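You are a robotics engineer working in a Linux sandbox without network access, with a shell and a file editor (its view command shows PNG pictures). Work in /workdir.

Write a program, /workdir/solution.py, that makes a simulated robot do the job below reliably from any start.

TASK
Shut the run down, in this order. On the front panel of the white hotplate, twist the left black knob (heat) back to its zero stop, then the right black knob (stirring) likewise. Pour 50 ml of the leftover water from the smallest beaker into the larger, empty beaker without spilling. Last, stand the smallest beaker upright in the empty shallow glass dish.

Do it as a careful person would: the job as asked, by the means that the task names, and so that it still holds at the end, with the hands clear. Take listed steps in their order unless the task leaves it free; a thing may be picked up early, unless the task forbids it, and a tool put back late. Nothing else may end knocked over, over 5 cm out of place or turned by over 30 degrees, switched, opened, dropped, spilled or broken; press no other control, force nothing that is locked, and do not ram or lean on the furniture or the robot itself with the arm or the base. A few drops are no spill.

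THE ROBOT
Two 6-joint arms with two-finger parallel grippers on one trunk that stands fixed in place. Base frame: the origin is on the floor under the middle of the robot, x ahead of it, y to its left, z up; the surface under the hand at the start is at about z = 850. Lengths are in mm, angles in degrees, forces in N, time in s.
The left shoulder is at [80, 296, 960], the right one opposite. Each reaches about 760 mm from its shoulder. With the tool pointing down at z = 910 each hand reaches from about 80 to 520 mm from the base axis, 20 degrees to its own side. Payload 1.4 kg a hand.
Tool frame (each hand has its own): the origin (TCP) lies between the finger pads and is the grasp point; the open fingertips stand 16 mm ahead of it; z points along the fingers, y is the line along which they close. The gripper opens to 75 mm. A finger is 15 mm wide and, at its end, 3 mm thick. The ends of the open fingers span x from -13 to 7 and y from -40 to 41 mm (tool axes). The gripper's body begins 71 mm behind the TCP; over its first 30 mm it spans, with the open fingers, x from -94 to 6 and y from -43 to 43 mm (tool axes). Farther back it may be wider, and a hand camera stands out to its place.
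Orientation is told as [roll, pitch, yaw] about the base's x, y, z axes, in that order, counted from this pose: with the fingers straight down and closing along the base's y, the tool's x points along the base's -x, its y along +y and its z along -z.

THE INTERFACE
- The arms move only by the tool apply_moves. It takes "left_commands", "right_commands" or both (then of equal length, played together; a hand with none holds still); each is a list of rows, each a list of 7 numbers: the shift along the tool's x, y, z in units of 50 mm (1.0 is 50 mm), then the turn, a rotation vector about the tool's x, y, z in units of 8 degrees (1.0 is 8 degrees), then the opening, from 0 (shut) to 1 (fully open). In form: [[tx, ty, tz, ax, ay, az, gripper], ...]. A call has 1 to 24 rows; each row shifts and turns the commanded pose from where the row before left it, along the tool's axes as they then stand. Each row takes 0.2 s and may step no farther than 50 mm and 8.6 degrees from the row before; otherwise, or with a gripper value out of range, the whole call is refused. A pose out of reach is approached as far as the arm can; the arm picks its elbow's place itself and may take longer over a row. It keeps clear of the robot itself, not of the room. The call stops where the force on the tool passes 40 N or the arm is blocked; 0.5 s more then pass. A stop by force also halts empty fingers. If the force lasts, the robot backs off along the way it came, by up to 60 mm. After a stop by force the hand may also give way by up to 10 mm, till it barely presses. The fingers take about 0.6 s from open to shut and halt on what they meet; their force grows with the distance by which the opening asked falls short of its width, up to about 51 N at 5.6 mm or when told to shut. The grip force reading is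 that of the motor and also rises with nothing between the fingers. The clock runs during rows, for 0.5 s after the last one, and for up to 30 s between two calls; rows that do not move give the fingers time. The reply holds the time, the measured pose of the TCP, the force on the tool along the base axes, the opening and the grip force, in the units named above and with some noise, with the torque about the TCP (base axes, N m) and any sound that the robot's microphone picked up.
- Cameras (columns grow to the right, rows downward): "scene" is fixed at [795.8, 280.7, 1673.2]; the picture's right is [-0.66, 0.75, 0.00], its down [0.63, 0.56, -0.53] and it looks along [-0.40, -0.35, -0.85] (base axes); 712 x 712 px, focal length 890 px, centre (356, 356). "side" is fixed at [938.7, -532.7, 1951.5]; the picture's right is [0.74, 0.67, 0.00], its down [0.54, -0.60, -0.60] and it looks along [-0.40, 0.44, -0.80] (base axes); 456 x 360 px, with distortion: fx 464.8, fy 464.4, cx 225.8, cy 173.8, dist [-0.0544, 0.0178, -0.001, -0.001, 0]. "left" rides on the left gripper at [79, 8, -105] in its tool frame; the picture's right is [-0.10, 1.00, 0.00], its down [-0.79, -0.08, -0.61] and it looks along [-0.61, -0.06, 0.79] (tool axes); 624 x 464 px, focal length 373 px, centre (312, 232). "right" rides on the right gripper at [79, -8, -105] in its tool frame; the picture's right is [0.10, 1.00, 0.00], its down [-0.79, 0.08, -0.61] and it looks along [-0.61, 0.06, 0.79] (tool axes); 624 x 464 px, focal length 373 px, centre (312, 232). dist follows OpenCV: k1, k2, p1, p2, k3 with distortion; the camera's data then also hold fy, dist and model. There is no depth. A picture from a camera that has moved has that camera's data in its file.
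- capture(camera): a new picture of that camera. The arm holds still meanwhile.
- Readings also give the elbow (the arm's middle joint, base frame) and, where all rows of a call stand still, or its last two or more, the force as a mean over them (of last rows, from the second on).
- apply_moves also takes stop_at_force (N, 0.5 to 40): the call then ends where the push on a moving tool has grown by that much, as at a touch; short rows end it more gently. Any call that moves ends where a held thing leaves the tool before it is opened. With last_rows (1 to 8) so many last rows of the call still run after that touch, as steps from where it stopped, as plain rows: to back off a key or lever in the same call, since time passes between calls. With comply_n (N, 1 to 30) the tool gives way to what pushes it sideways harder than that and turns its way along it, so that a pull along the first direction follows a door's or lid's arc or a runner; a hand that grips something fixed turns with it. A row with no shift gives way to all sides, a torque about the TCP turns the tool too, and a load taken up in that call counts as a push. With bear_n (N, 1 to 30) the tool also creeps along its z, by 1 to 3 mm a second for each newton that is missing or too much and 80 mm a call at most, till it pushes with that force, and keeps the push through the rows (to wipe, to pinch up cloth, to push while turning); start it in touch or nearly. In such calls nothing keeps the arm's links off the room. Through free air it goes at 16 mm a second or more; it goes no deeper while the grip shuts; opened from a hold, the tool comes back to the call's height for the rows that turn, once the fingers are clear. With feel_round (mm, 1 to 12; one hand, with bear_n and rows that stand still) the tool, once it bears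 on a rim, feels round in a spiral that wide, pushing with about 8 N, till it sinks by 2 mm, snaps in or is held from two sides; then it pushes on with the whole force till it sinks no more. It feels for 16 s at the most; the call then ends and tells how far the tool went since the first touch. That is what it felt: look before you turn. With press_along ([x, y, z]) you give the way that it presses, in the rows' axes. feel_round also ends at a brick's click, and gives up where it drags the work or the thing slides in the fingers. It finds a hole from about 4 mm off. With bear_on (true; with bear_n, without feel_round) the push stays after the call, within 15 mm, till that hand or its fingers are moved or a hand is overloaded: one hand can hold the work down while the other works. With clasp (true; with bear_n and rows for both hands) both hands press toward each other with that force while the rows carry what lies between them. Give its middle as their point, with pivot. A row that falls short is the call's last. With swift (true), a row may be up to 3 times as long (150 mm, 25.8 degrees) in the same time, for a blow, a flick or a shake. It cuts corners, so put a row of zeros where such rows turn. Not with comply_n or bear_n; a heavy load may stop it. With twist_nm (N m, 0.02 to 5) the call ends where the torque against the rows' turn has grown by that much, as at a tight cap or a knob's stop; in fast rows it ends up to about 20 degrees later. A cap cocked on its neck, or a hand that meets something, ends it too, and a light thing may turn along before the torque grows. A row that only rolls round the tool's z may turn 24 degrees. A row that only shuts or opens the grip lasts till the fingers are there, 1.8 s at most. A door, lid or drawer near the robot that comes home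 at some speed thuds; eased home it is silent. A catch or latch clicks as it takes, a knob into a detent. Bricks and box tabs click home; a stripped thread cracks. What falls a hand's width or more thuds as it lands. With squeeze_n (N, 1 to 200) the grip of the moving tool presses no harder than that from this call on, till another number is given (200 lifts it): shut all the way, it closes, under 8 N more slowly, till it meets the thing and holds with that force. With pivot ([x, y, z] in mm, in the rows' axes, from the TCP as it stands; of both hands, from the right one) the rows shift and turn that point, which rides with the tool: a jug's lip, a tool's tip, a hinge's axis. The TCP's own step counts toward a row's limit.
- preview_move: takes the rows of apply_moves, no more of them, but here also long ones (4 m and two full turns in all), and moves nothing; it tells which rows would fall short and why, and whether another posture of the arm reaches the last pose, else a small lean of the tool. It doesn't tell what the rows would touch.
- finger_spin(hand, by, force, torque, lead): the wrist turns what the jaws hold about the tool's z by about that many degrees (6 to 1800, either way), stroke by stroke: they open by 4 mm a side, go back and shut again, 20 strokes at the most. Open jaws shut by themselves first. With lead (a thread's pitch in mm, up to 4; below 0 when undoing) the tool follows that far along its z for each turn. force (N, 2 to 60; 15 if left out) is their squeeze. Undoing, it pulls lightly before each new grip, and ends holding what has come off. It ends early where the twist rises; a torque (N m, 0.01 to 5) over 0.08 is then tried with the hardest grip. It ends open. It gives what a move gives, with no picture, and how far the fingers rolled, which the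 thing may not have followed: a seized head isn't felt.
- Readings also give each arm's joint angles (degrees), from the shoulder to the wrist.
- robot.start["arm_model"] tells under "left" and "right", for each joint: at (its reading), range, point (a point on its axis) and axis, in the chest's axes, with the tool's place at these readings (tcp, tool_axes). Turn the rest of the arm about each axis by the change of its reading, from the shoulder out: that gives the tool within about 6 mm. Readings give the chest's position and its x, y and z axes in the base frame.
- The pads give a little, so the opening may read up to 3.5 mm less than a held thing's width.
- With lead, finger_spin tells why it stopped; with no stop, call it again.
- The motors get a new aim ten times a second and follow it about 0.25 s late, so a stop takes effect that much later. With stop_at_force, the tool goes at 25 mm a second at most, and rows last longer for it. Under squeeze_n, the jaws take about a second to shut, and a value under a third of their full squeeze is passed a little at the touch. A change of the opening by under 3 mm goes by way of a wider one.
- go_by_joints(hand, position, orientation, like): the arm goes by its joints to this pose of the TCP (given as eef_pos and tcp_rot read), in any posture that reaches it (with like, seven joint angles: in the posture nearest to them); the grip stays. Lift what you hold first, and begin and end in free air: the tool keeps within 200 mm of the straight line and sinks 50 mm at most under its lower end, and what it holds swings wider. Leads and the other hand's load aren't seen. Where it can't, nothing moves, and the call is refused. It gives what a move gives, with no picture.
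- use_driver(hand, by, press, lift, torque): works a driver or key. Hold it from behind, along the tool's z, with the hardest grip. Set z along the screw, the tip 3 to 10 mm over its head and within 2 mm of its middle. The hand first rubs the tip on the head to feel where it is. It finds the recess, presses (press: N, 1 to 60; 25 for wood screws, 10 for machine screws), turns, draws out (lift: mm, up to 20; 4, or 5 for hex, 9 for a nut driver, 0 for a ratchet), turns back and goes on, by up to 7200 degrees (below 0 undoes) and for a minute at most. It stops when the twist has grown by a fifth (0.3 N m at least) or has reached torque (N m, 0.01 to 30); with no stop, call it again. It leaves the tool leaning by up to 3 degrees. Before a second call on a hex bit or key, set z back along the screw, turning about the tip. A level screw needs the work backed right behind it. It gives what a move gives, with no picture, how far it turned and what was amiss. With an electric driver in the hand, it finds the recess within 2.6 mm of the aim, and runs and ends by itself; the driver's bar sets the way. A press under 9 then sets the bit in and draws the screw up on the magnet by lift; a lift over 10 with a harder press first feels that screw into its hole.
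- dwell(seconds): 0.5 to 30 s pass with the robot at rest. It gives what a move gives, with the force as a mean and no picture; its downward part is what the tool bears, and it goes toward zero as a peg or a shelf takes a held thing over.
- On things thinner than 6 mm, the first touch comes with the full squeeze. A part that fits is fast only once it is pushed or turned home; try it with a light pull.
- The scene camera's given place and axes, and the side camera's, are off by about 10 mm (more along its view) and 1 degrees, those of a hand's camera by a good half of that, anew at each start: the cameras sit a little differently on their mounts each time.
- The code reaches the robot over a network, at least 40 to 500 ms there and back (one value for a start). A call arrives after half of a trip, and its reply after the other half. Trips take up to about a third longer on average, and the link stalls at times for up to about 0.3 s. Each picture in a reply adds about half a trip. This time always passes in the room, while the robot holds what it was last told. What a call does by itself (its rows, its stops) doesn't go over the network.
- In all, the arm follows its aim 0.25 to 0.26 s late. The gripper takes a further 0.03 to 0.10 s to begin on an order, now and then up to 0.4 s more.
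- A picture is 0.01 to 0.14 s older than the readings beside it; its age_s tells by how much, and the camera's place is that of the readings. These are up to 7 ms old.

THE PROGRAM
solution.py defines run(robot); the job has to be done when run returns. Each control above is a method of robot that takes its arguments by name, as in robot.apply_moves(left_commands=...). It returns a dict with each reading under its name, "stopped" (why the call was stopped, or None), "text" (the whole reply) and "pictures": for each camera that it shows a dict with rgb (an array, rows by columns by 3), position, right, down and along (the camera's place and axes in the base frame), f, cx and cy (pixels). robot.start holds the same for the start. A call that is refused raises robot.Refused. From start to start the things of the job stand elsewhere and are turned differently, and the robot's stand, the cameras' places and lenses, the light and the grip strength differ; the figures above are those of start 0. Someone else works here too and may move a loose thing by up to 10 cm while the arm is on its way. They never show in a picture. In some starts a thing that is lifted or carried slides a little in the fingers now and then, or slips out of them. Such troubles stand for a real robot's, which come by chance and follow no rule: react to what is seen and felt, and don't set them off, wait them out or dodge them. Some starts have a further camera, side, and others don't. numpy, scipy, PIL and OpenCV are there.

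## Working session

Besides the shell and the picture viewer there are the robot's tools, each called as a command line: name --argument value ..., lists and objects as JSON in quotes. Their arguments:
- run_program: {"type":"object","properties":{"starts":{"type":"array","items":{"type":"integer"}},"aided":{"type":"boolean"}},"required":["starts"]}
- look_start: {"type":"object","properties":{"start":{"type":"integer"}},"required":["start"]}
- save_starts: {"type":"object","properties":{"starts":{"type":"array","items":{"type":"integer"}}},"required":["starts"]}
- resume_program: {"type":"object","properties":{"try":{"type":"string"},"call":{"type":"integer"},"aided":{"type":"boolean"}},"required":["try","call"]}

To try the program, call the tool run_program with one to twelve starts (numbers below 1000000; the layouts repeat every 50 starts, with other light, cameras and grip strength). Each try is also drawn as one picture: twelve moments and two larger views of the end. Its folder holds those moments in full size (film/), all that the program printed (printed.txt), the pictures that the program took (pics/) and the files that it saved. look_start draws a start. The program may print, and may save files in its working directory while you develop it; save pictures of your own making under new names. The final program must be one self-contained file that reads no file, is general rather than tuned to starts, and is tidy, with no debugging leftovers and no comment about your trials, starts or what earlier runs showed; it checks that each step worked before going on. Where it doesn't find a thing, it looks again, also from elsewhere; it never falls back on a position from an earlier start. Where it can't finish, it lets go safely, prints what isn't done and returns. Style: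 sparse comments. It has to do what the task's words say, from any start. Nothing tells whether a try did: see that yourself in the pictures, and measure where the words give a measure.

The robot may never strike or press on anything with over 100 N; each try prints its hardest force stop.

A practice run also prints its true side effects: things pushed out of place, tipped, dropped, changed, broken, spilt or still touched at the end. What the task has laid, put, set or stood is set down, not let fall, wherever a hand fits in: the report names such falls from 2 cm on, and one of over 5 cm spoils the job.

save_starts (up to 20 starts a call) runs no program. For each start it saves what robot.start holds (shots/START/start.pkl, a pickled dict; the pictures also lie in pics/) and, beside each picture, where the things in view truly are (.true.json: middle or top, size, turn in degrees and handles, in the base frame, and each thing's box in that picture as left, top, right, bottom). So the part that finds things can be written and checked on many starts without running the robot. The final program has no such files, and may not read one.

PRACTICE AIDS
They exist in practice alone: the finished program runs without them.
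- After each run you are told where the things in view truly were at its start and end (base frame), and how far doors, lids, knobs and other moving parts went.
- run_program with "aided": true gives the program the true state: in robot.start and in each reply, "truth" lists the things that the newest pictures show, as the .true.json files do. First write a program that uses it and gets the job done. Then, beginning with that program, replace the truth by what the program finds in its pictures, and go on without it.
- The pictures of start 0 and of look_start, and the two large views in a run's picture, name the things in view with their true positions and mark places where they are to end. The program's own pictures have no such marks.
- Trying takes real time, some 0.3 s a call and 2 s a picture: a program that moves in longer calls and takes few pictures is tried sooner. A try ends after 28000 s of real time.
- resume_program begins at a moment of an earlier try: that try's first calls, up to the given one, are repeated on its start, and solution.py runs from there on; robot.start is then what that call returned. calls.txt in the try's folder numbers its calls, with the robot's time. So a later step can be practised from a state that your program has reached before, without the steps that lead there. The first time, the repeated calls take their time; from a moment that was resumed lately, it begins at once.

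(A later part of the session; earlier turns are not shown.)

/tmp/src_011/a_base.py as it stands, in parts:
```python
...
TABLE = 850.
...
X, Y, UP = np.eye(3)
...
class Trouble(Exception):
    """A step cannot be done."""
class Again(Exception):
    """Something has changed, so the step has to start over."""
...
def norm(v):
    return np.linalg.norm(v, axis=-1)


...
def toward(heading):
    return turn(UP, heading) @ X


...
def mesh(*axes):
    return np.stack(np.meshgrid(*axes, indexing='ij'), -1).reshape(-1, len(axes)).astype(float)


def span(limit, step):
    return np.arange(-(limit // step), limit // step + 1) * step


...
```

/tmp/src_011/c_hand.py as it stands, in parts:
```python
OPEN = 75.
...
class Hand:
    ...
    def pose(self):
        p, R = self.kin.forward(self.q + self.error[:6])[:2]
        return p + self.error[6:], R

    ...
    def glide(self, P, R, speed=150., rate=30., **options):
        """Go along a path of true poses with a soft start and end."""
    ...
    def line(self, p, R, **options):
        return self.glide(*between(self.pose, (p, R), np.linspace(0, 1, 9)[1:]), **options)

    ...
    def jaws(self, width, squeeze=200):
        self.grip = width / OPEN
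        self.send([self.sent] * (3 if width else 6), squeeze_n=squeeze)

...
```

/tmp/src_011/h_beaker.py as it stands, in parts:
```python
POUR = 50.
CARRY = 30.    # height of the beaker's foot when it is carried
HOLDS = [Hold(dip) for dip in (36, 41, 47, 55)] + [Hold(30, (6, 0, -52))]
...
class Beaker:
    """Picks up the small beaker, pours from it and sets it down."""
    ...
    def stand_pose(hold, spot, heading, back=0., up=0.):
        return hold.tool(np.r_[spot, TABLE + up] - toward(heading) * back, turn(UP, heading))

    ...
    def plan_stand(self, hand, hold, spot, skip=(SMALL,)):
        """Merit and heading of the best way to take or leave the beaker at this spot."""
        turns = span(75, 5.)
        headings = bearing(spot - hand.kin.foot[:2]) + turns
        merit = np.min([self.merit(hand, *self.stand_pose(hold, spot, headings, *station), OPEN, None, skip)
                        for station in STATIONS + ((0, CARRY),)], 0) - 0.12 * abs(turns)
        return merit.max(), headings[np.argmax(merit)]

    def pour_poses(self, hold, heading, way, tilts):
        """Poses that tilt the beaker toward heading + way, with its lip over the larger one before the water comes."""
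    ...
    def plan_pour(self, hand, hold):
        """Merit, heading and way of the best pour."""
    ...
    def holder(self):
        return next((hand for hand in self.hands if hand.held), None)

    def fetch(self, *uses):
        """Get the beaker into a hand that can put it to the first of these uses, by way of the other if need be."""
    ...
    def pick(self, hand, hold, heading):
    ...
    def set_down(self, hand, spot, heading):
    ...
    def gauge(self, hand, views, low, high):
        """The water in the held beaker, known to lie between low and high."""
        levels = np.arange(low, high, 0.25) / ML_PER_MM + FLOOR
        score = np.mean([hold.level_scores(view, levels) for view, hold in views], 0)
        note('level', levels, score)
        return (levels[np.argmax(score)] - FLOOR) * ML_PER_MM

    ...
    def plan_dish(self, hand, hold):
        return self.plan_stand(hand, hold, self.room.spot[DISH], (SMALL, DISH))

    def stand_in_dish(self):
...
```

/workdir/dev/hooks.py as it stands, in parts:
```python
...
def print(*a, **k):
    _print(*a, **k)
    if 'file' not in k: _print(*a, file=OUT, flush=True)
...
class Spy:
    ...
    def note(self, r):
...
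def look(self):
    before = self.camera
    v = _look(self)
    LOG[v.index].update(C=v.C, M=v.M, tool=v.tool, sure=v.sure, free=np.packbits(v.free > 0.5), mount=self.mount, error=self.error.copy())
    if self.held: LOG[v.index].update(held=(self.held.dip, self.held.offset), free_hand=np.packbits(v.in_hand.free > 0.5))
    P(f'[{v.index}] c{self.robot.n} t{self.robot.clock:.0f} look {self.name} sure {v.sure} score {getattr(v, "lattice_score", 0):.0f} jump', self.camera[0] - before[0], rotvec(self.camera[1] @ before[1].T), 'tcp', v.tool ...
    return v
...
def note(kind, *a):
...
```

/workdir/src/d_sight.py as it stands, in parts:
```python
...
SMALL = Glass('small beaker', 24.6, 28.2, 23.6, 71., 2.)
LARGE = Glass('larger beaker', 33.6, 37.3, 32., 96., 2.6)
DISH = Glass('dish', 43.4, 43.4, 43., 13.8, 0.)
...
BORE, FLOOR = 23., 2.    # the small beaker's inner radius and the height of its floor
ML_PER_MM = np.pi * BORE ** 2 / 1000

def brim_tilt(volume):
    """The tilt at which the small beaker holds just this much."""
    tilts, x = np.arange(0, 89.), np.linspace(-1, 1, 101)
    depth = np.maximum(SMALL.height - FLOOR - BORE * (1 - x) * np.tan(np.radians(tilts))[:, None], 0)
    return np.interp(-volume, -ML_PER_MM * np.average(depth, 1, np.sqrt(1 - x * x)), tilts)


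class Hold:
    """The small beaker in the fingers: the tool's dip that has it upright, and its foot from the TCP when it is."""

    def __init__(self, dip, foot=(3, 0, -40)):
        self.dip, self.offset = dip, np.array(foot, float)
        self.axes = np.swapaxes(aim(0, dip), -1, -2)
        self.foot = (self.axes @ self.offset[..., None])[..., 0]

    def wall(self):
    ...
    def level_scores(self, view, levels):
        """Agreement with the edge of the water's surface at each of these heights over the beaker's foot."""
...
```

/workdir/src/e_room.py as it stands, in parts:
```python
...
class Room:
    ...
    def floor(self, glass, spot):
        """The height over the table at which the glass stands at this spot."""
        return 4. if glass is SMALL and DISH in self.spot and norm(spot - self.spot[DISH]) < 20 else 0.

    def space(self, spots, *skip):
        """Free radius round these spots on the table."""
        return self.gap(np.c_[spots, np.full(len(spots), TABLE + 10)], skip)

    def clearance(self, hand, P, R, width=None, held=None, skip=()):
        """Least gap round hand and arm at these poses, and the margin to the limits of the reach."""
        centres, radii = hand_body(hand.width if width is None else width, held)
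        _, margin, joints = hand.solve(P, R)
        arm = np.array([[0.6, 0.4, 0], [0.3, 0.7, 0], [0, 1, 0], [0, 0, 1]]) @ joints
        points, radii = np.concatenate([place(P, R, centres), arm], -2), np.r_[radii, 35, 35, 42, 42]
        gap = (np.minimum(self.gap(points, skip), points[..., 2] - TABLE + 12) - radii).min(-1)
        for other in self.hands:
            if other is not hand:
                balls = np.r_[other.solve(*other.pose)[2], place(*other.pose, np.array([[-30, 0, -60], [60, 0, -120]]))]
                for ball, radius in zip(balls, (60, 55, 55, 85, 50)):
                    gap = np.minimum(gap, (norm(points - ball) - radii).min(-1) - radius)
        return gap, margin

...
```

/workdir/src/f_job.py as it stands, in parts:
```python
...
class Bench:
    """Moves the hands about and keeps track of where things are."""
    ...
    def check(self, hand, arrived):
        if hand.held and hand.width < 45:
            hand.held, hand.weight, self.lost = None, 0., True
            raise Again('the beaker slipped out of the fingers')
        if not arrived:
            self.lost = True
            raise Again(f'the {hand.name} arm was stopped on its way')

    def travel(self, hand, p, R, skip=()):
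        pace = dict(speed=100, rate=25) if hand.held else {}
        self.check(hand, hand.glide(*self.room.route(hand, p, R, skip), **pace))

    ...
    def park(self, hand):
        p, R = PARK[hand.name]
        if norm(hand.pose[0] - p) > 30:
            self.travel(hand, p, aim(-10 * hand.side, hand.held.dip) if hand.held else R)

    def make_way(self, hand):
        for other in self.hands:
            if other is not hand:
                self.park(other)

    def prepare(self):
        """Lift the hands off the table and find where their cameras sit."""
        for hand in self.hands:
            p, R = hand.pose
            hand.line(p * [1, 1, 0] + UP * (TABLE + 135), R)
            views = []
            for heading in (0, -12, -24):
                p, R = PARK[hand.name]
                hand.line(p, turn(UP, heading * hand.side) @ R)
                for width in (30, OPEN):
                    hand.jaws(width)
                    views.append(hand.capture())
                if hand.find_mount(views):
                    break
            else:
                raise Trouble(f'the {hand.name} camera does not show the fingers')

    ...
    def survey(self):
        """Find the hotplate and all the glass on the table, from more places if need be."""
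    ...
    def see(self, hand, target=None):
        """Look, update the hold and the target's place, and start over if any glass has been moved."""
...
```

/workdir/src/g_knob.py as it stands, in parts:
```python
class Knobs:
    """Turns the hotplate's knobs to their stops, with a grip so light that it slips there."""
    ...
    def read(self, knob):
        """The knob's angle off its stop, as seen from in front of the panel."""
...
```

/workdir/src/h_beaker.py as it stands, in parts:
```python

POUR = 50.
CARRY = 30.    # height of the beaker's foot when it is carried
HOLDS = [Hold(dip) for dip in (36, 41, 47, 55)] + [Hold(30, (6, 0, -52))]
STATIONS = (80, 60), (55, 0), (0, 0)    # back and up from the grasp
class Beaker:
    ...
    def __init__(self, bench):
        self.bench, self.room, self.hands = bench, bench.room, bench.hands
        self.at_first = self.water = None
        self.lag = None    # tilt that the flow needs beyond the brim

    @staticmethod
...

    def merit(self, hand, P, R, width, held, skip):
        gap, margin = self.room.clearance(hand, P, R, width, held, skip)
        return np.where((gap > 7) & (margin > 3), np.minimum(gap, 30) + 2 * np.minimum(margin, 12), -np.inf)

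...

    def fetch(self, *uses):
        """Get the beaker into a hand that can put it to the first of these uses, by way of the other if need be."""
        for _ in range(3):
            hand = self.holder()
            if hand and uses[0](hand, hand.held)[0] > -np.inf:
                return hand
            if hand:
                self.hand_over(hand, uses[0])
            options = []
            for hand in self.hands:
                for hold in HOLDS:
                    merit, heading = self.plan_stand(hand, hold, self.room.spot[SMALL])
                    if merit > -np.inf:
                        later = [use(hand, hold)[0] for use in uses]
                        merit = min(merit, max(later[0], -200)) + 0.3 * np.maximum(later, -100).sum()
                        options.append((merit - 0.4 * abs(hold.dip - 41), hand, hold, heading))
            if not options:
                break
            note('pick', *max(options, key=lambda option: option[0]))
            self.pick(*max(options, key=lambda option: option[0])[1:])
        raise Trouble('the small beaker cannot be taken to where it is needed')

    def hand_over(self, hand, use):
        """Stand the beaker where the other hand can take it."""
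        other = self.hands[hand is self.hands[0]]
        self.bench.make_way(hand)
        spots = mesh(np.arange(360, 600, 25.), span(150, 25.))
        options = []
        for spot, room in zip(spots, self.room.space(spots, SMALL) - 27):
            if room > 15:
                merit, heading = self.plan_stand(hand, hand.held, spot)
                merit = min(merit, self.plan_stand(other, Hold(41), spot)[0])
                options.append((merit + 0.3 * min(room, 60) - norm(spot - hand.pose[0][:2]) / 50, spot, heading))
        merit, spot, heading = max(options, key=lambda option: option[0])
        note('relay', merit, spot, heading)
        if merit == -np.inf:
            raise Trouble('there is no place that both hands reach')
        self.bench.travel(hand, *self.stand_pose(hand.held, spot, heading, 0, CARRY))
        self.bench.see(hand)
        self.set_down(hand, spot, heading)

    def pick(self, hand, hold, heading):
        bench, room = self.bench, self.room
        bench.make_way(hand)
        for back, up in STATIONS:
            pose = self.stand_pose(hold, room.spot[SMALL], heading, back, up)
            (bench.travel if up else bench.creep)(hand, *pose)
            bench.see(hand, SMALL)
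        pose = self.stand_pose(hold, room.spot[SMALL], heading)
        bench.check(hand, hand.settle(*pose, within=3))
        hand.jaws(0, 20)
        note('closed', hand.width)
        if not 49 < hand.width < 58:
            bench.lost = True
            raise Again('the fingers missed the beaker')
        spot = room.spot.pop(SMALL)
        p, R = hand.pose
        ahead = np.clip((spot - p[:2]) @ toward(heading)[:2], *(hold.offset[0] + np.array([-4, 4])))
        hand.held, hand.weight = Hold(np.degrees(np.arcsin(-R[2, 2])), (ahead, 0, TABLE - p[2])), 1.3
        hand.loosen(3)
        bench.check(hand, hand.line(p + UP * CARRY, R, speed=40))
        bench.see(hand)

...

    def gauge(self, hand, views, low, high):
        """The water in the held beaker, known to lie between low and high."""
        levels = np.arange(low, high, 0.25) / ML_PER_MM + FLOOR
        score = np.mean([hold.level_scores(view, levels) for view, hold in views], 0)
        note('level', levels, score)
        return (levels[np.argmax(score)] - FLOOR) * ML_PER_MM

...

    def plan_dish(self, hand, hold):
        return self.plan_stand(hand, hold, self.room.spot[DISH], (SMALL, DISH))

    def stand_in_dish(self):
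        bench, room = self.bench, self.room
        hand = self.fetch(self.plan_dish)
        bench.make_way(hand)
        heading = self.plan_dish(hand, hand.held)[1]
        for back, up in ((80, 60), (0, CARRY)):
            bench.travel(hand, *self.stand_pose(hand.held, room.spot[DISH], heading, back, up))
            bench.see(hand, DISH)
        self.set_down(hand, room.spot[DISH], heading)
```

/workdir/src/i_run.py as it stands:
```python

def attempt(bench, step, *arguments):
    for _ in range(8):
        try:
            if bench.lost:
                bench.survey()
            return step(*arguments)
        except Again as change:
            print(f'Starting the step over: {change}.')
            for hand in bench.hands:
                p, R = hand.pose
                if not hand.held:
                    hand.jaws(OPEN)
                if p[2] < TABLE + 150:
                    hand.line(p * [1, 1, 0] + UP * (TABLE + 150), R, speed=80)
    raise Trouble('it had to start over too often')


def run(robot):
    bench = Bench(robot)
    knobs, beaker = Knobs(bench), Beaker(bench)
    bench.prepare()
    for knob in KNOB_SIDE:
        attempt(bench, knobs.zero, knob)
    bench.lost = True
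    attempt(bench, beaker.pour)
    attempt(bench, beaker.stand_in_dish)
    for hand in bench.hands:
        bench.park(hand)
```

```bash
cd /workdir && python - <<'E'
p='src/h_beaker.py'; s=open(p).read()
old=s[s.index("    def fetch(self"):s.index("    def pick(self")]
new='''    def fetch(self, *uses):
        """Get the beaker into a hand that can put it to the first of these uses, by way of the other if need be."""
        for _ in range(3):
            hand = self.holder()
            if hand:
                self.bench.make_way(hand)
                if uses[0](hand, hand.held)[0] > -np.inf:
                    return hand
                self.put_aside(hand, self.hands[hand is self.hands[0]])
            options = []
            for hand in self.hands:
                self.bench.park(hand)
            for hand in self.hands:
                for hold, drawback in HOLDS:
                    merit, heading = self.plan_stand(hand, hold, self.room.spot[SMALL])
                    if merit > -np.inf:
                        later = [use(hand, hold)[0] for use in uses]
                        merit += max(later[0], -10) + 0.6 * np.maximum(later[1:], 10).sum()
                        options.append((merit - drawback, hand, hold, heading))
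            if not options:
                break
            note('pick', *max(options, key=lambda option: option[0]))
            self.pick(*max(options, key=lambda option: option[0])[1:])
        raise Trouble('the small beaker cannot be taken to where it is needed')

    def put_aside(self, hand, taker):
        """Stand the beaker on a free place where the taker can get it."""
        self.bench.make_way(hand)
        spots = mesh(np.arange(360, 600, 25.), span(250, 25.))
        options = [(-np.inf, None, None)]
        for spot, room in zip(spots, self.room.space(spots, SMALL) - 27):
            if room > 15:
                merit, heading = self.plan_stand(hand, hand.held, spot)
                if taker is not hand:
                    merit = min(merit, self.plan_stand(taker, Hold(41), spot, apart=False)[0])
                options.append((merit + 0.3 * min(room, 60) - norm(spot - hand.pose[0][:2]) / 50, spot, heading))
        merit, spot, heading = max(options, key=lambda option: option[0])
        note('relay', merit, spot, heading)
        if merit == -np.inf:
            raise Trouble('there is no free place for the small beaker')
        self.bench.travel(hand, *self.stand_pose(hand.held, spot, heading, 0, CARRY))
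        self.bench.see(hand)
        self.set_down(hand, spot, heading)

'''
s=s.replace(old,new)
s=s.replace("HOLDS = [Hold(dip) for dip in (36, 41, 47, 55)] + [Hold(30, (6, 0, -52))]",
"HOLDS = (Hold(41), 0), (Hold(36), 1), (Hold(47), 3), (Hold(55), 8), (Hold(30, (6, 0, -52)), 30)    # with drawbacks")
s=s.replace("        self.lag = None    # tilt that the flow needs beyond the brim\n","")
s=s.replace('''        hand.jaws(0, 20)
        note('closed', hand.width)
        if not 49 < hand.width < 58:
            bench.lost = True''','''        hand.jaws(0, 35)
        note('closed', hand.width)
        if not 48 < hand.width < 58:
            hand.jaws(OPEN)
            bench.lost = True''')
old=s[s.index("    def gauge(self"):s.index("    def plan_dish")]
new='''    def gauge(self, views, low, high):
        """The water in the held beaker, known to lie between low and high."""
        levels = np.arange(low, high, 0.25) / ML_PER_MM + FLOOR
        score = np.mean([hold.level_scores(view, levels) for view, hold in views], 0)
        note('level', levels, score)
        return (levels[np.argmax(score)] - FLOOR) * ML_PER_MM if score.max() > 0.35 else None

    def pour(self):
        bench = self.bench
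        if self.at_first and self.at_first - self.water > POUR - SHORT:
            return
        hand = self.fetch(self.plan_pour, self.plan_dish)
        _, heading, way = self.plan_pour(hand, hand.held)
        note('pour', hand, heading, way)
        views = []
        for back, up in ((70, 25), (0, 0)):
            p, R = (a[0] for a in self.pour_poses(hand.held, heading, way, np.zeros(1)))
            bench.travel(hand, p - toward(heading) * back + UP * up, R)
            hand.robot.dwell(seconds=1.5)
            views.append((bench.see(hand, LARGE), hand.held))
        if not self.at_first:
            self.at_first = self.water = self.gauge(views, POUR, 100)
        if not self.at_first:
            raise Again('the water level does not show')
        rest = self.at_first - POUR
        goal = brim_tilt(rest)
        for _ in range(3):
            before = self.water
            self.tip(hand, heading, way, goal)
            hand.robot.dwell(seconds=3)
            self.water = self.gauge([(bench.see(hand), hand.held)], rest - 2, before + 2) or self.water
            note('poured', self.at_first - self.water)
            if self.water < rest + SHORT:
                return
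            goal += min(brim_tilt(rest) - brim_tilt(self.water), 4)
        raise Trouble('the water does not run as it should')

    def tip(self, hand, heading, way, goal):
        """Tilt to the goal and back. The beaker then holds what fits under its brim at the steepest tilt."""
        bench, early = self.bench, brim_tilt(self.water) - 8

        def sweep(a, b, rate):
            arrived = hand.glide(*self.pour_poses(hand.held, heading, way, np.linspace(a, b, 20)), rate=rate)
            tilt = np.degrees(np.arccos((hand.pose[1] @ hand.held.axes)[2, 2]))
            self.water = min(self.water, brim_volume(tilt))
            note('tilt', b, tilt)
            bench.check(hand, arrived)

        sweep(0, early, 15)
        bench.see(hand)
        sweep(early, goal - 4, 4)
        hand.look()
        sweep(goal - 4, goal, 2)
        hand.robot.dwell(seconds=3)
        sweep(goal, 0, 15)

'''
s=s.replace(old,new)
s=s.replace("POUR = 50.\n","POUR, SHORT = 50., 3.5    # the amount, and the shortfall that is worth topping up\n")
old=s[s.index("    def stand_in_dish"):]
new='''    def stand_in_dish(self):
        bench, room = self.bench, self.room
        if self.holder() or not room.floor(SMALL, room.spot[SMALL]):
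            hand = self.fetch(self.plan_dish)
            heading = self.plan_dish(hand, hand.held)[1]
            for back, up in ((80, 60), (0, CARRY)):
                bench.travel(hand, *self.stand_pose(hand.held, room.spot[DISH], heading, back, up))
                bench.see(hand, DISH)
            self.set_down(hand, room.spot[DISH], heading)
        if not room.floor(SMALL, room.spot[SMALL]):
            raise Again('the small beaker is not in the dish')
'''
s=s.replace(old,new)
s=s.replace('''    def merit(self, hand, P, R, width, held, skip):
        gap, margin = self.room.clearance(hand, P, R, width, held, skip)''','''    def merit(self, hand, P, R, width, held, skip):
        gap, margin = self.room.clearance(hand, P, R, width, held, skip)''')
s=s.replace("self.plan_stand(taker, Hold(41), spot, apart=False)[0]","self.plan_stand(taker, Hold(41), spot, (SMALL, hand))[0]")
open(p,'w').write(s)

p='src/e_room.py'; s=open(p).read()
s=s.replace("            if other is not hand:\n                balls","            if other is not hand and other not in skip:\n                balls")
s=s.replace("norm(spot - self.spot[DISH]) < 20","norm(spot - self.spot[DISH]) < 30")
open(p,'w').write(s)

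p='src/d_sight.py'; s=open(p).read()
old=s[s.index("def brim_tilt"):s.index("class Hold:")]
new='''def brim_volume(tilt):
    """What the small beaker holds at this tilt."""
    x = np.linspace(-1, 1, 101)
    depth = np.maximum(SMALL.height - FLOOR - BORE * (1 - x) * np.tan(np.radians(np.minimum(tilt, 89)))[..., None], 0)
    return ML_PER_MM * np.average(depth, -1, np.sqrt(1 - x * x))


def brim_tilt(volume):
    return np.interp(-volume, -brim_volume(np.arange(89.)), np.arange(89.))


'''
s=s.replace(old,new)
open(p,'w').write(s)

open('src/i_run.py','w').write('''

def attempt(bench, step, *arguments):
    for _ in range(8):
        try:
            if bench.lost:
                bench.survey()
            return step(*arguments)
        except Again as change:
            print(f'Starting the step over: {change}.')
            bench.draw_back()
    raise Trouble('it had to start over too often')


def finish(bench, beaker):
    """Set down what is still held and take the hands out of the way."""
    bench.draw_back()
    hand = beaker.holder()
    if hand:
        beaker.put_aside(hand, hand)
    for hand in bench.hands:
        bench.park(hand)


def run(robot):
    bench = Bench(robot)
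    knobs, beaker = Knobs(bench), Beaker(bench)
    steps = {'turn the heat to zero': (knobs.zero, 'heat'), 'turn the stirring to zero': (knobs.zero, 'stirring'),
             'pour the water': (beaker.pour,), 'stand the beaker in the dish': (beaker.stand_in_dish,)}
    try:
        bench.prepare()
        for name in list(steps):
            bench.lost |= name == 'pour the water'
            attempt(bench, *steps[name])
            del steps[name]
        print(f'Done, with about {beaker.at_first - beaker.water:.0f} ml poured.')
    except (Trouble, robot.Refused) as trouble:
        print(f'Stopped: {trouble}. Not done: {", ".join(steps)}.')
    try:
        finish(bench, beaker)
    except (Trouble, Again, robot.Refused) as trouble:
        print(f'The hands could not be cleared: {trouble}.')
''')
p='src/f_job.py'; s=open(p).read()
s=s.replace('''    def prepare(self):''','''    def draw_back(self):
        """Lift the hands over the glass and open those that are empty."""
        for hand in self.hands:
            p, R = hand.pose
            if p[2] < TABLE + 130:
                hand.line(p * [1, 1, 0] + UP * (TABLE + 140), R, speed=80)
            if not hand.held and hand.width < OPEN - 5:
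                hand.jaws(OPEN)

    def prepare(self):''')
open(p,'w').write(s)
E
./build.sh hooks && sed -n '/def set_down/,/def gauge/p' src/h_beaker.py
```

```text
    def set_down(self, hand, spot, heading):
        bench = self.bench
        bench.creep(hand, *self.stand_pose(hand.held, spot, heading, 0, CARRY))
        p, R = self.stand_pose(hand.held, spot, heading, 0, self.room.floor(SMALL, spot))
        bench.check(hand, hand.line(p - 2 * UP, R, speed=20, learn=0))
        note('down', hand.pose[0] - p, hand.force)
        hand.held, hand.weight = None, 0.
        self.room.spot[SMALL] = spot
        hand.jaws(OPEN)
        hand.loosen(3)
        p, R = hand.pose
        for back, up in ((55, 20), STATIONS[0]):
            bench.check(hand, hand.line(p - toward(heading) * back + UP * up, R, speed=60))
        bench.see(hand, SMALL)

    def gauge(self, views, low, high):
```

run_program --starts '[53,77,83,85,62,70]' --aided true

```text
start 53: the program ran to its end; ended at 250 s after 137 calls; force stops 0; side effects: none; picture: runs/012_start53/film.png
truly, at the start (base frame, mm): heat knob middle [614.0, 188.0, 922.0], turned to 90.0 degrees (shut 0.0, open 280.0); stirring speed knob middle [614.0, 142.0, 922.0], turned to 90.0 degrees (shut 0.0, open 280.0); small beaker middle [406.0, -36.0, 886.0], turned -168.0 degrees; medium beaker middle [455.0, -207.0, 898.0], turned -131.0 degrees; petri dish middle [418.0, 245.0, 857.0], turned -23.0 degrees; purge tube connector middle [682.0, 165.0, 1019.0], turned -90.0 degrees; hotplate stirrer middle [708.0, 165.0, 1051.0], turned -90.0 degrees; purge tube middle [715.0, 212.0, 1036.0]; cell stand middle [750.0, 168.0, 953.0], turned -90.0 degrees; vent tube connector middle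 [748.0, 202.0, 1004.0], turned -90.0 degrees; vent tube middle [752.0, 248.0, 1028.0]; glass cell middle [761.0, 158.0, 988.0], turned -90.0 degrees; cell cap middle [748.0, 165.0, 1024.0], turned -90.0 degrees; rinse beaker middle [802.0, 300.0, 895.0], turned -108.0 degrees; paper strip middle [748.0, -318.0, 850.0], its own corners [[718.0, -46.0, 850.0], [719.0, -590.0, 850.0], [777.0, -590.0, 850.0], [776.0, -46.0, 850.0]], 100% lying open
truly, at the end (base frame, mm): heat knob middle [614.0, 188.0, 922.0], turned to 0.0 degrees (shut 0.0, open 280.0); stirring speed knob middle [614.0, 142.0, 922.0], turned to -0.0 degrees (shut 0.0, open 280.0); small beaker middle [386.0, -96.0, 886.0], turned -179.0 degrees; medium beaker middle [455.0, -207.0, 898.0], turned -131.0 degrees; petri dish middle [418.0, 245.0, 857.0], turned -23.0 degrees; purge tube connector middle [682.0, 165.0, 1019.0], turned -90.0 degrees; purge tube middle [715.0, 212.0, 1036.0]; hotplate stirrer middle [708.0, 165.0, 1051.0], turned -90.0 degrees; cell cap middle [748.0, 165.0, 1024.0], turned -90.0 degrees; vent tube connector middle [748.0, 202.0, 1004.0], turned -90.0 degrees; vent tube middle [752.0, 248.0, 1028.0]; glass cell middle [761.0, 158.0, 988.0], turned -90.0 degrees; cell stand middle [750.0, 168.0, 953.0], turned -90.0 degrees
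truly, parts that move: heat knob turns from 0 (shut) to 280 (open) degrees: 90 at the start, -0 to 90 on the way, 0 at the end; stirring speed knob turns from 0 (shut) to 280 (open) degrees: 90 at the start, -0 to 90.1 on the way, -0 at the end; boss head clamp slides from -40 (shut) to 60 (open) mm: -20 at the start, -20 to -20 on the way, -20 at the end; clamp thumb screw turns from 0 (shut) to 180 (open) degrees: 0 at the start, 0 to 0 on the way, 0 at the end
Starting the step over: the water level does not show.
Starting the step over: the water level does not show.
Starting the step over: the water level does not show.
Starting the step over: the water level does not show.
Starting the step over: the water level does not show.
Starting the step over: the water level does not show.
Starting the step over: the water level does not show.
Starting the step over: the water level does not show.
Stopped: it had to start over too often. Not done: pour the water, stand the beaker in the dish.
The hands could not be cleared: the small beaker has been moved.

start 77: the program ran to its end; ended at 371 s after 188 calls; force stops 0; side effects: none; picture: runs/012_start77/film.png
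truly, at the start (base frame, mm): heat knob middle [714.0, 238.0, 922.0], turned to 90.0 degrees (shut 0.0, open 280.0); stirring speed knob middle [714.0, 192.0, 922.0], turned to 90.0 degrees (shut 0.0, open 280.0); small beaker middle [631.0, 107.0, 886.0], turned 18.0 degrees; medium beaker middle [638.0, -50.0, 898.0], turned -110.0 degrees; petri dish middle [440.0, 116.0, 857.0], turned -116.0 degrees; red crocodile clip middle [671.0, -421.0, 855.0], turned 0.0 degrees; purge tube connector middle [782.0, 215.0, 1019.0], turned -90.0 degrees; hotplate stirrer middle [808.0, 215.0, 1051.0], turned -90.0 degrees; purge tube middle [815.0, 262.0, 1036.0]
truly, at the end (base frame, mm): heat knob middle [714.0, 238.0, 922.0], turned to 0.0 degrees (shut 0.0, open 280.0); stirring speed knob middle [714.0, 192.0, 922.0], turned to -0.0 degrees (shut 0.0, open 280.0); small beaker middle [497.0, -30.0, 886.0], turned 12.0 degrees; medium beaker middle [638.0, -50.0, 898.0], turned -110.0 degrees; petri dish middle [440.0, 116.0, 857.0], turned -116.0 degrees; red crocodile clip middle [671.0, -421.0, 855.0], turned 0.0 degrees
truly, parts that move: heat knob turns from 0 (shut) to 280 (open) degrees: 90 at the start, -0 to 90.2 on the way, 0 at the end; stirring speed knob turns from 0 (shut) to 280 (open) degrees: 90 at the start, -0 to 90 on the way, -0 at the end; boss head clamp slides from -40 (shut) to 60 (open) mm: -20 at the start, -20 to -20 on the way, -20 at the end; clamp thumb screw turns from 0 (shut) to 180 (open) degrees: 0 at the start, 0 to 0 on the way, 0 at the end
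Starting the step over: the small beaker has been moved.
Stopped: the small beaker cannot be taken to where it is needed. Not done: pour the water, stand the beaker in the dish.

start 83: the program ran to its end; ended at 255 s after 134 calls; force stops 0; side effects: none; picture: runs/012_start83/film.png
truly, at the start (base frame, mm): heat knob middle [714.0, 188.0, 922.0], turned to 90.0 degrees (shut 0.0, open 280.0); stirring speed knob middle [714.0, 142.0, 922.0], turned to 90.0 degrees (shut 0.0, open 280.0); small beaker middle [566.0, 114.0, 886.0], turned -86.0 degrees; medium beaker middle [556.0, -144.0, 898.0], turned 106.0 degrees; petri dish middle [519.0, -9.0, 857.0], turned 118.0 degrees; red crocodile clip middle [671.0, -471.0, 855.0], turned 0.0 degrees; purge tube connector middle [782.0, 165.0, 1019.0], turned -90.0 degrees; hotplate stirrer middle [808.0, 165.0, 1051.0], turned -90.0 degrees
truly, at the end (base frame, mm): heat knob middle [714.0, 188.0, 922.0], turned to 0.0 degrees (shut 0.0, open 280.0); stirring speed knob middle [714.0, 142.0, 922.0], turned to -0.0 degrees (shut 0.0, open 280.0); small beaker middle [518.0, -10.0, 890.0], turned -73.0 degrees; medium beaker middle [556.0, -144.0, 898.0], turned 106.0 degrees; petri dish middle [519.0, -9.0, 857.0], turned 118.0 degrees; red crocodile clip middle [671.0, -471.0, 855.0], turned 0.0 degrees
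truly, parts that move: heat knob turns from 0 (shut) to 280 (open) degrees: 90 at the start, -0 to 90 on the way, 0 at the end; stirring speed knob turns from 0 (shut) to 280 (open) degrees: 90 at the start, -0 to 90 on the way, -0 at the end; boss head clamp slides from -40 (shut) to 60 (open) mm: -20 at the start, -20 to -20 on the way, -20 at the end; clamp thumb screw turns from 0 (shut) to 180 (open) degrees: 0 at the start, 0 to 0 on the way, 0 at the end
Done, with about 47 ml poured.

start 85: the program ran to its end; ended at 222 s after 106 calls; force stops 0; side effects: none; picture: runs/012_start85/film.png
truly, at the start (base frame, mm): heat knob middle [714.0, 188.0, 922.0], turned to 90.0 degrees (shut 0.0, open 280.0); stirring speed knob middle [714.0, 142.0, 922.0], turned to 90.0 degrees (shut 0.0, open 280.0); small beaker middle [631.0, -36.0, 886.0], turned -49.0 degrees; medium beaker middle [535.0, -99.0, 898.0], turned -104.0 degrees; petri dish middle [589.0, 225.0, 857.0], turned -120.0 degrees; red crocodile clip middle [671.0, -471.0, 855.0], turned 0.0 degrees; purge tube connector middle [782.0, 165.0, 1019.0], turned -90.0 degrees; hotplate stirrer middle [808.0, 165.0, 1051.0], turned -90.0 degrees
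truly, at the end (base frame, mm): heat knob middle [714.0, 188.0, 922.0], turned to 0.0 degrees (shut 0.0, open 280.0); stirring speed knob middle [714.0, 142.0, 922.0], turned to -0.0 degrees (shut 0.0, open 280.0); small beaker middle [585.0, 226.0, 890.0], turned -7.0 degrees; medium beaker middle [535.0, -99.0, 898.0], turned -104.0 degrees; petri dish middle [589.0, 225.0, 857.0], turned -120.0 degrees; red crocodile clip middle [671.0, -471.0, 855.0], turned 0.0 degrees
truly, parts that move: heat knob turns from 0 (shut) to 280 (open) degrees: 90 at the start, -0 to 90 on the way, 0 at the end; stirring speed knob turns from 0 (shut) to 280 (open) degrees: 90 at the start, -0 to 90 on the way, -0 at the end; boss head clamp slides from -40 (shut) to 60 (open) mm: -20 at the start, -20 to -20 on the way, -20 at the end; clamp thumb screw turns from 0 (shut) to 180 (open) degrees: 0 at the start, 0 to 0 on the way, 0 at the end
Done, with about 52 ml poured.

start 62: the program ran to its end; ended at 331 s after 142 calls; force stops 0; side effects: none; picture: runs/012_start62/film.png
truly, at the start (base frame, mm): heat knob middle [664.0, 238.0, 922.0], turned to 90.0 degrees (shut 0.0, open 280.0); stirring speed knob middle [664.0, 192.0, 922.0], turned to 90.0 degrees (shut 0.0, open 280.0); small beaker middle [590.0, 171.0, 886.0], turned 39.0 degrees; medium beaker middle [481.0, -78.0, 898.0], turned -64.0 degrees; petri dish middle [418.0, 180.0, 857.0], turned -175.0 degrees; purge tube connector middle [732.0, 215.0, 1019.0], turned -90.0 degrees; hotplate stirrer middle [758.0, 215.0, 1051.0], turned -90.0 degrees; purge tube middle [765.0, 262.0, 1036.0]; paper strip middle [798.0, -268.0, 850.0], its own corners [[768.0, 4.0, 850.0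], [769.0, -540.0, 850.0], [827.0, -540.0, 850.0], [826.0, 4.0, 850.0]], 100% lying open; cell stand middle [800.0, 218.0, 953.0], turned -90.0 degrees; vent tube connector middle [798.0, 252.0, 1004.0], turned -90.0 degrees; glass cell middle [811.0, 208.0, 988.0], turned -90.0 degrees; vent tube middle [802.0, 298.0, 1028.0]; red lead middle [695.0, -612.0, 852.0]; cell cap middle [798.0, 215.0, 1024.0], turned -90.0 degrees
truly, at the end (base frame, mm): heat knob middle [664.0, 238.0, 922.0], turned to 0.0 degrees (shut 0.0, open 280.0); stirring speed knob middle [664.0, 192.0, 922.0], turned to -0.0 degrees (shut 0.0, open 280.0); small beaker middle [375.0, -149.0, 886.0], turned 13.0 degrees; medium beaker middle [480.0, -79.0, 898.0], turned -63.0 degrees; petri dish middle [418.0, 180.0, 857.0], turned -175.0 degrees; red crocodile clip middle [621.0, -421.0, 855.0], turned 0.0 degrees; purge tube connector middle [732.0, 215.0, 1019.0], turned -90.0 degrees
truly, parts that move: heat knob turns from 0 (shut) to 280 (open) degrees: 90 at the start, -0 to 90 on the way, 0 at the end; stirring speed knob turns from 0 (shut) to 280 (open) degrees: 90 at the start, -0 to 90 on the way, -0 at the end; boss head clamp slides from -40 (shut) to 60 (open) mm: -20 at the start, -20 to -20 on the way, -20 at the end; clamp thumb screw turns from 0 (shut) to 180 (open) degrees: 0 at the start, 0 to 0 on the way, 0 at the end
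Stopped: the water does not run as it should. Not done: pour the water, stand the beaker in the dish.

start 70: the program ran to its end; ended at 272 s after 141 calls; force stops 0; side effects: none; picture: runs/012_start70/film.png
truly, at the start (base frame, mm): heat knob middle [714.0, 188.0, 922.0], turned to 90.0 degrees (shut 0.0, open 280.0); stirring speed knob middle [714.0, 142.0, 922.0], turned to 90.0 degrees (shut 0.0, open 280.0); small beaker middle [617.0, 112.0, 886.0], turned 24.0 degrees; medium beaker middle [599.0, -110.0, 898.0], turned -52.0 degrees; petri dish middle [473.0, 210.0, 857.0], turned -132.0 degrees; purge tube connector middle [782.0, 165.0, 1019.0], turned -90.0 degrees; hotplate stirrer middle [808.0, 165.0, 1051.0], turned -90.0 degrees
truly, at the end (base frame, mm): heat knob middle [714.0, 188.0, 922.0], turned to 0.0 degrees (shut 0.0, open 280.0); stirring speed knob middle [714.0, 142.0, 922.0], turned to -0.0 degrees (shut 0.0, open 280.0); small beaker middle [478.0, 204.0, 890.0], turned 60.0 degrees; medium beaker middle [599.0, -110.0, 898.0], turned -52.0 degrees; petri dish middle [473.0, 210.0, 857.0], turned -132.0 degrees; red crocodile clip middle [671.0, -471.0, 855.0], turned 0.0 degrees
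truly, parts that move: heat knob turns from 0 (shut) to 280 (open) degrees: 90 at the start, -0 to 90 on the way, 0 at the end; stirring speed knob turns from 0 (shut) to 280 (open) degrees: 90 at the start, -0 to 90 on the way, -0 at the end; boss head clamp slides from -40 (shut) to 60 (open) mm: -20 at the start, -20 to -20 on the way, -20 at the end; clamp thumb screw turns from 0 (shut) to 180 (open) degrees: 0 at the start, 0 to 0 on the way, 0 at the end
Done, with about 48 ml poured.
```

```bash
cd /workdir && for r in 53 62; do echo == $r; sed -n '/pick/,$p' runs/012_start$r/trace.txt | grep -vE '^      c|track|refit' | cut -c1-170 | head -48; done
```

```text
== 53
  pick 109.75 right Hold(41.0,[  3.   0. -40.]) 36.69
[20] c66 t128 look right sure True score 116 jump [ 1.  -1.1 -0.3] [-0.2 -0.1 -0.1] tcp [347.2 -88.6 948. ]
[21] c68 t130 look right sure True score 47 jump [ 0.9 -0.7  0. ] [ 0. -0.  0.] tcp [370.6 -69.4 890.9]
[22] c70 t133 look right sure True score 48 jump [-0.5  0.2  0. ] [ 0.1  0.1 -0.1] tcp [414.1 -35.4 889.8]
  closed 51.20
[23] c73 t138 look right sure True score 80 jump [-0.4  0.7 -0. ] [-0.2  0.2  0.1] tcp [414.6 -33.2 920.1]
  hold Hold(40.9,[ -2.2   0.5 -39.8]) 0.47 centre [412.6 -34.1 915.8] tilt 0.14 err [ 7.6 -1.1 -0.2] true tilt 0
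  pour right 32.81 45
[24] c76 t146 look right sure True score 90 jump [0.8 2.7 0.1] [ 0.4 -0.4  0.1] tcp [ 387.6 -329.2 1000.9]
  hold Hold(40.9,[ -4.2   0.  -39.8]) 0.07 centre [ 384.2 -331.5  996.5] tilt 0.41 err [ 2.2 -7.5 21.5] true tilt 13
[25] c79 t151 look right sure True score 84 jump [-0.2 -0.5  0.1] [-0.   0.  -0.2] tcp [ 443.6 -296.8  974.6]
  hold Hold(40.9,[ -5.2   1.  -39.2]) 0.08 centre [ 438.8 -298.7  970.8] tilt 0.41 err [ 1.8 -7.7 22.8] true tilt 13
  level [(62.2, 0.26), (80.2, 0.15), (65.5, 0.11), (50.0, 0.06)]
Starting the step over: the water level does not show.
  pour right 33.19 45
[26] c83 t157 look right sure True score 90 jump [ 0.3  0.9 -0.6] [ 0.1 -0.   0.2] tcp [ 391.4 -327.8  999.7]
  hold Hold(40.9,[ -4.2   0.5 -39.8]) 0.08 centre [ 387.7 -329.6  995.3] tilt 0.28 err [ 2.7 -7.6 22.3] true tilt 12
[27] c86 t162 look right sure True score 78 jump [ 1.1 -1.1  1. ] [-0.2 -0.4 -0.2] tcp [ 447.  -293.8  974.9]
  hold Hold(40.9,[ -3.7   0.5 -38.6]) 0.07 centre [ 443.7 -295.4  971.7] tilt 0.31 err [ 3.7 -6.4 23.7] true tilt 12
  level [(62.5, 0.22), (65.8, 0.15), (80.8, 0.14), (50.0, 0.13)]
Starting the step over: the water level does not show.
  pour right 32.47 45
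[28] c90 t168 look right sure True score 89 jump [-0.6  1.1 -0.9] [0.2 0.3 0.2] tcp [ 386.5 -331.5  999.5]
  hold Hold(40.9,[ -5.2   0.  -39.8]) 0.06 centre [ 382.2 -334.4  995.2] tilt 0.13 err [ 2.2 -8.4 22.2] true tilt 12
[29] c93 t173 look right sure True score 83 jump [-0.3 -0.9  0.2] [-0.1  0.  -0.2] tcp [ 442.8 -294.3  973.8]
  hold Hold(40.9,[ -5.2   0.5 -40.7]) 0.06 centre [ 438.2 -296.6  968.5] tilt 0.36 err [ 2.2 -7.6 21.5] true tilt 12
  level [(62.5, 0.22), (50.0, 0.17), (65.8, 0.15), (80.8, 0.11)]
Starting the step over: the water level does not show.
  pour right 32.66 45
[30] c97 t180 look right sure True score 90 jump [ 0.1  0.8 -0.3] [ 0.1 -0.   0.2] tcp [ 388.2 -331.  1000.9]
  hold Hold(40.9,[ -2.7   1.  -39.8]) 0.07 centre [ 385.5 -331.6  996.6] tilt 0.40 err [ 3.5 -6.6 21.6] true tilt 13
[31] c100 t184 look right sure True score 79 jump [-0.  -0.6  0.5] [-0.1  0.  -0.2] tcp [ 444.3 -294.9  974.6]
  hold Hold(40.9,[ -3.7   0.5 -38.3]) 0.06 centre [ 440.9 -296.5  971.8] tilt 0.18 err [ 2.9 -6.5 23.8] true tilt 12
  level [(62.2, 0.26), (66.0, 0.17), (80.2, 0.16), (50.5, 0.07)]
Starting the step over: the water level does not show.
  pour right 32.47 45
[32] c104 t191 look right sure True score 91 jump [-0.2  0.5  0.1] [ 0.1 -0.   0.2] tcp [ 386.9 -332.7 1000.5]
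  hold Hold(40.9,[ -3.2   0.5 -40.7]) 0.06 centre [ 384.  -334.   995.2] tilt 0.15 err [ 4.  -7.  21.2] true tilt 12
[33] c107 t196 look right sure True score 87 jump [ 0.3 -0.6 -0. ] [-0.1 -0.  -0.2] tcp [ 444.  -293.9  973.4]
  hold Hold(40.9,[ -3.7   0.5 -38.3]) 0.06 centre [ 440.7 -295.4  970.5] tilt 0.20 err [ 3.7 -7.4 23.5] true tilt 13
  level [(62.0, 0.25), (80.5, 0.17), (65.8, 0.17), (50.0, 0.13)]
Starting the step over: the water level does not show.
  pour right 32.82 45
[34] c111 t202 look right sure True score 92 jump [ 0.2  0.5 -0.2] [0.1 0.  0.2] tcp [ 389.2 -330.4  999.3]
  hold Hold(40.9,[ -1.7   0.5 -39.8]) 0.06 centre [ 387.5 -330.8  994.9] tilt 0.17 err [ 4.5 -5.8 21.9] true tilt 13
[35] c114 t207 look right sure True score 83 jump [ 0.1 -0.2  0.1] [-0.  -0.  -0.2] tcp [ 445.1 -293.8  973.5]
  hold Hold(40.9,[ -3.7   0.5 -38.3]) 0.07 centre [ 441.8 -295.3  970.7] tilt 0.35 err [ 3.8 -7.3 23.7] true tilt 13
  level [(62.0, 0.26), (80.2, 0.15), (65.5, 0.15), (50.0, 0.08)]
== 62
  pick 116.90 left Hold(41.0,[  3.   0. -40.]) -28.38
[23] c82 t168 look left sure True score 88 jump [-1.   0.5 -0.5] [ 0.1  0.1 -0.4] tcp [523.8 211.  949.6]
[24] c85 t172 look left sure True score 50 jump [-0.7  1.4  0.3] [-0.  -0.   0.3] tcp [550.6 198.7 890.3]
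[25] c88 t177 look left sure True score 40 jump [-0.6  0.5 -0. ] [0.  0.1 0.1] tcp [600.2 171.3 890.8]
  closed 52.10
[26] c91 t182 look left sure True score 47 jump [-0.3 -0.5 -0.4] [ 0.1  0.1 -0. ] tcp [600.9 171.  918.2]
  hold Hold(40.9,[  2.2  -1.  -41. ]) 0.45 centre [602.4 169.  912.7] tilt 0.34 err [12.4 -2.  -0.3] true tilt 0
  pour left -11.18 55
[27] c94 t192 look left sure True score 117 jump [ 1.3 -1.3 -3.8] [ 0.3 -0.1 -0.1] tcp [ 359.2 -124.2  999.7]
  hold Hold(40.9,[  1.7  -1.5 -41. ]) 0.46 centre [ 360.6 -126.   994.2] tilt 0.32 err [13.6 -2.   0.2] true tilt 0
[28] c97 t197 look left sure True score 107 jump [-1.7 -0.6 -0.6] [-0.  -0.  -0.3] tcp [ 422.6 -135.3  977.7]
  hold Hold(40.9,[  1.7  -1.5 -41. ]) 0.44 centre [ 424.  -137.2  972.2] tilt 0.20 err [13.  -2.2 -0.8] true tilt 0
  level [(68.5, 0.73), (52.8, 0.12), (99.2, -0.14), (94.0, -0.15)]
  tilt 42.37 41.99
[29] c99 t202 look left sure True score 98 jump [-0.   0.5  1.4] [0.3 0.2 0.4] tcp [ 460.7 -109.8  988.4]
  hold Hold(40.9,[  0.2  -0.5 -40.4]) 0.32 centre [ 458.5 -112.5  985. ] tilt 41.89 err [12.5  0.5 -1. ] true tilt 42
  tilt 70.71 70.57
[30] c102 t213 look left sure True score 56 jump [ 0.1 -0.   0.6] [-0. -0.  0.] tcp [ 463.2 -110.5  984.6]
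  tilt 74.71 74.63
  tilt 0 0.54
[31] c108 t232 look left sure True score 79 jump [ 1.6 -0.2 -2.2] [-0.1  0.  -0.1] tcp [ 435.4 -138.6  940.2]
  hold Hold(40.9,[  1.2  -0.5 -40.7]) 0.36 centre [ 436.5 -139.3  935. ] tilt 0.68 err [12.5 -1.3  0. ] true tilt 1
  level [(43.8, 0.69), (48.2, 0.68), (30.5, 0.34), (65.0, 0.26)]
  poured 24.75
  tilt 54.33 54.38
[32] c110 t239 look left sure True score 75 jump [-1.7 -0.5  1.9] [0.1 0.1 0.1] tcp [ 459.6 -111.5  987.4]
  hold Hold(40.9,[  1.7  -0.5 -40.7]) 0.37 centre [ 458.  -115.4  983.9] tilt 54.36 err [14.  -0.4 -2.1] true tilt 54
  tilt 74.71 74.53
[33] c113 t247 look left sure True score 58 jump [0.1 0.4 0.3] [ 0.1 -0.  -0. ] tcp [ 463.6 -108.3  983.7]
  tilt 78.71 78.78
  tilt 0 0.31
[34] c119 t267 look left sure True score 72 jump [ 1.5 -0.5 -2.3] [-0.2  0.1 -0.1] tcp [ 435.9 -138.1  934.9]
  hold Hold(40.9,[  1.2  -0.5 -41. ]) 0.34 centre [ 437.  -138.9  929.4] tilt 0.35 err [12.  -0.9 -0.6] true tilt 1
  level [(45.5, 0.7), (27.2, 0.3), (29.8, 0.26), (36.2, 0.04)]
  poured 23.00
  tilt 53.55 53.66
[35] c121 t273 look left sure True score 76 jump [-1.8 -0.6  1.7] [0.2 0.  0. ] tcp [ 459.3 -111.7  986.2]
  hold Hold(40.9,[ -0.8  -0.5 -41. ]) 0.36 centre [ 455.5 -114.9  983.7] tilt 53.54 err [11.5  1.1 -0.3] true tilt 53
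  tilt 78.71 78.68
[36] c124 t283 look left sure True score 51 jump [ 0.2  0.6 -0. ] [-0.1 -0.1  0. ] tcp [ 463.3 -106.4  979.6]
  tilt 82.71 82.63
  tilt 0 0.59
[37] c130 t303 look left sure True score 71 jump [ 1.  -0.4 -2.2] [-0.2  0.  -0. ] tcp [ 435.9 -137.9  933.7]
  hold Hold(40.9,[  1.2  -1.5 -41.3]) 0.33 centre [ 436.8 -139.7  927.9] tilt 0.69 err [11.8 -1.7 -1.1] true tilt 1
  level [(46.0, 0.73), (24.5, 0.3), (19.8, 0.05), (36.0, 0.01)]
  poured 22.50
Stopped: the water does not run as it should. Not done: pour the water, stand the beaker in the dish.
  relay 70.94 [ 385. -150.] -54.16
```

```bash
cd /workdir && echo == 77; sed -n '/pick/,$p' runs/012_start77/trace.txt | grep -E 'pick|relay|search|Start|Stopp|MOVED|down|pour|survey' | cut -c1-170; for r in 83 85 70; do echo == $r;  grep -E 'pick|relay|search|Start|Stopp|MOVED|down|pour|level|  tilt|stroke|STOP' runs/012_start$r/trace.txt | cut -c1-170; done
```

```text
== 77
  pick 74.70 left Hold(41.0,[  3.   0. -40.]) -27.68
  relay 68.17 [510. -25.] -35.83
  down [-0.4 -1.2  5.5] [ 0.  -0.2  0.5]
  pick 76.40 right Hold(41.0,[  3.   0. -40.]) 30.68
  relay 71.81 [510. -25.] 31.42
  down [0.2 1.7 3.7] [ 1.1 -1.2  0.8]
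  search small beaker [523.   -5.5] c 0.55 seen 1.00 err [17.   8.5] 
Starting the step over: the small beaker has been moved.
  pick 76.40 right Hold(41.0,[  3.   0. -40.]) 32.45
  relay 71.59 [510. -25.] 31.42
  down [1.2 0.8 4.1] [-0.5  0.9  1.7]
  pick 76.40 right Hold(41.0,[  3.   0. -40.]) 31.54
  relay 71.88 [510. -25.] 31.42
  down [-0.7  0.   1.5] [-0.2  1.8  0.7]
  pick 76.40 left Hold(41.0,[  3.   0. -40.]) -35.99
Stopped: the small beaker cannot be taken to where it is needed. Not done: pour the water, stand the beaker in the dish.
  relay 71.92 [510. -25.] -35.83
  down [1.2 0.1 1.1] [ 0.2 -0.6  0.8]
== 83
  stroke left 25.00 55.00 52.00
  stroke left 25.00 50.00 48.00
  stroke left 35.00 75.00 52.00
  stroke left 30.00 70.00 50.00
  pick 125.67 right Hold(36.0,[  3.   0. -40.]) 19.37
  TRUTH MOVED small beaker [566.0, 114.0, 886.0] [567.0, 111.0, 886.0] call 102
  pour right 37.62 45
  level [(67.8, 0.8), (95.2, -0.02), (88.0, -0.34), (73.2, -0.35)]
  tilt 42.83 42.38
  tilt 71.13 71.02
  tilt 75.13 75.12
  tilt 0 0.29
  level [(20.5, 0.77), (25.8, 0.46), (28.3, 0.44), (15.8, 0.21)]
  poured 47.25
  down [1.1 0.6 0.8] [ 0.8 -0.3  0.5]
Done, with about 47 ml poured.
== 85
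  stroke left 25.00 60.00 104.00
  stroke left 25.00 65.00 104.00
  pick 95.81 left Hold(36.0,[  3.   0. -40.]) -50.34
  pour left -19.83 65
  level [(68.0, 0.84), (99.8, 0.18), (92.8, 0.01), (86.2, -0.09)]
  tilt 42.68 42.41
  tilt 70.99 71.03
  tilt 74.99 75.23
  tilt 0 0.42
  level [(16.0, 0.84), (31.0, 0.75), (35.0, 0.58), (48.2, 0.37)]
  poured 52.00
  down [-0.8 -0.7 -0.3] [-3.2  0.6  2.4]
Done, with about 52 ml poured.
== 70
  stroke left 25.00 45.00 51.00
  stroke left 20.00 45.00 52.00
  stroke left 25.00 55.00 52.00
  stroke left 25.00 55.00 52.00
  pick 89.65 right Hold(30.0,[  6.   0. -52.]) 36.62
  pour right 49.53 45
  level [(67.5, 0.64), (97.5, -0.08), (99.8, -0.08), (93.5, -0.09)]
  tilt 42.98 42.81
  tilt 71.28 71.11
  tilt 75.28 74.91
  tilt 0 0.40
  level [(20.0, 0.57), (27.8, 0.42), (15.5, 0.09), (55.8, 0.04)]
  poured 47.50
  down [ 2.4 -0.1  8.1] [0.3 0.2 0.6]
Done, with about 48 ml poured.
```

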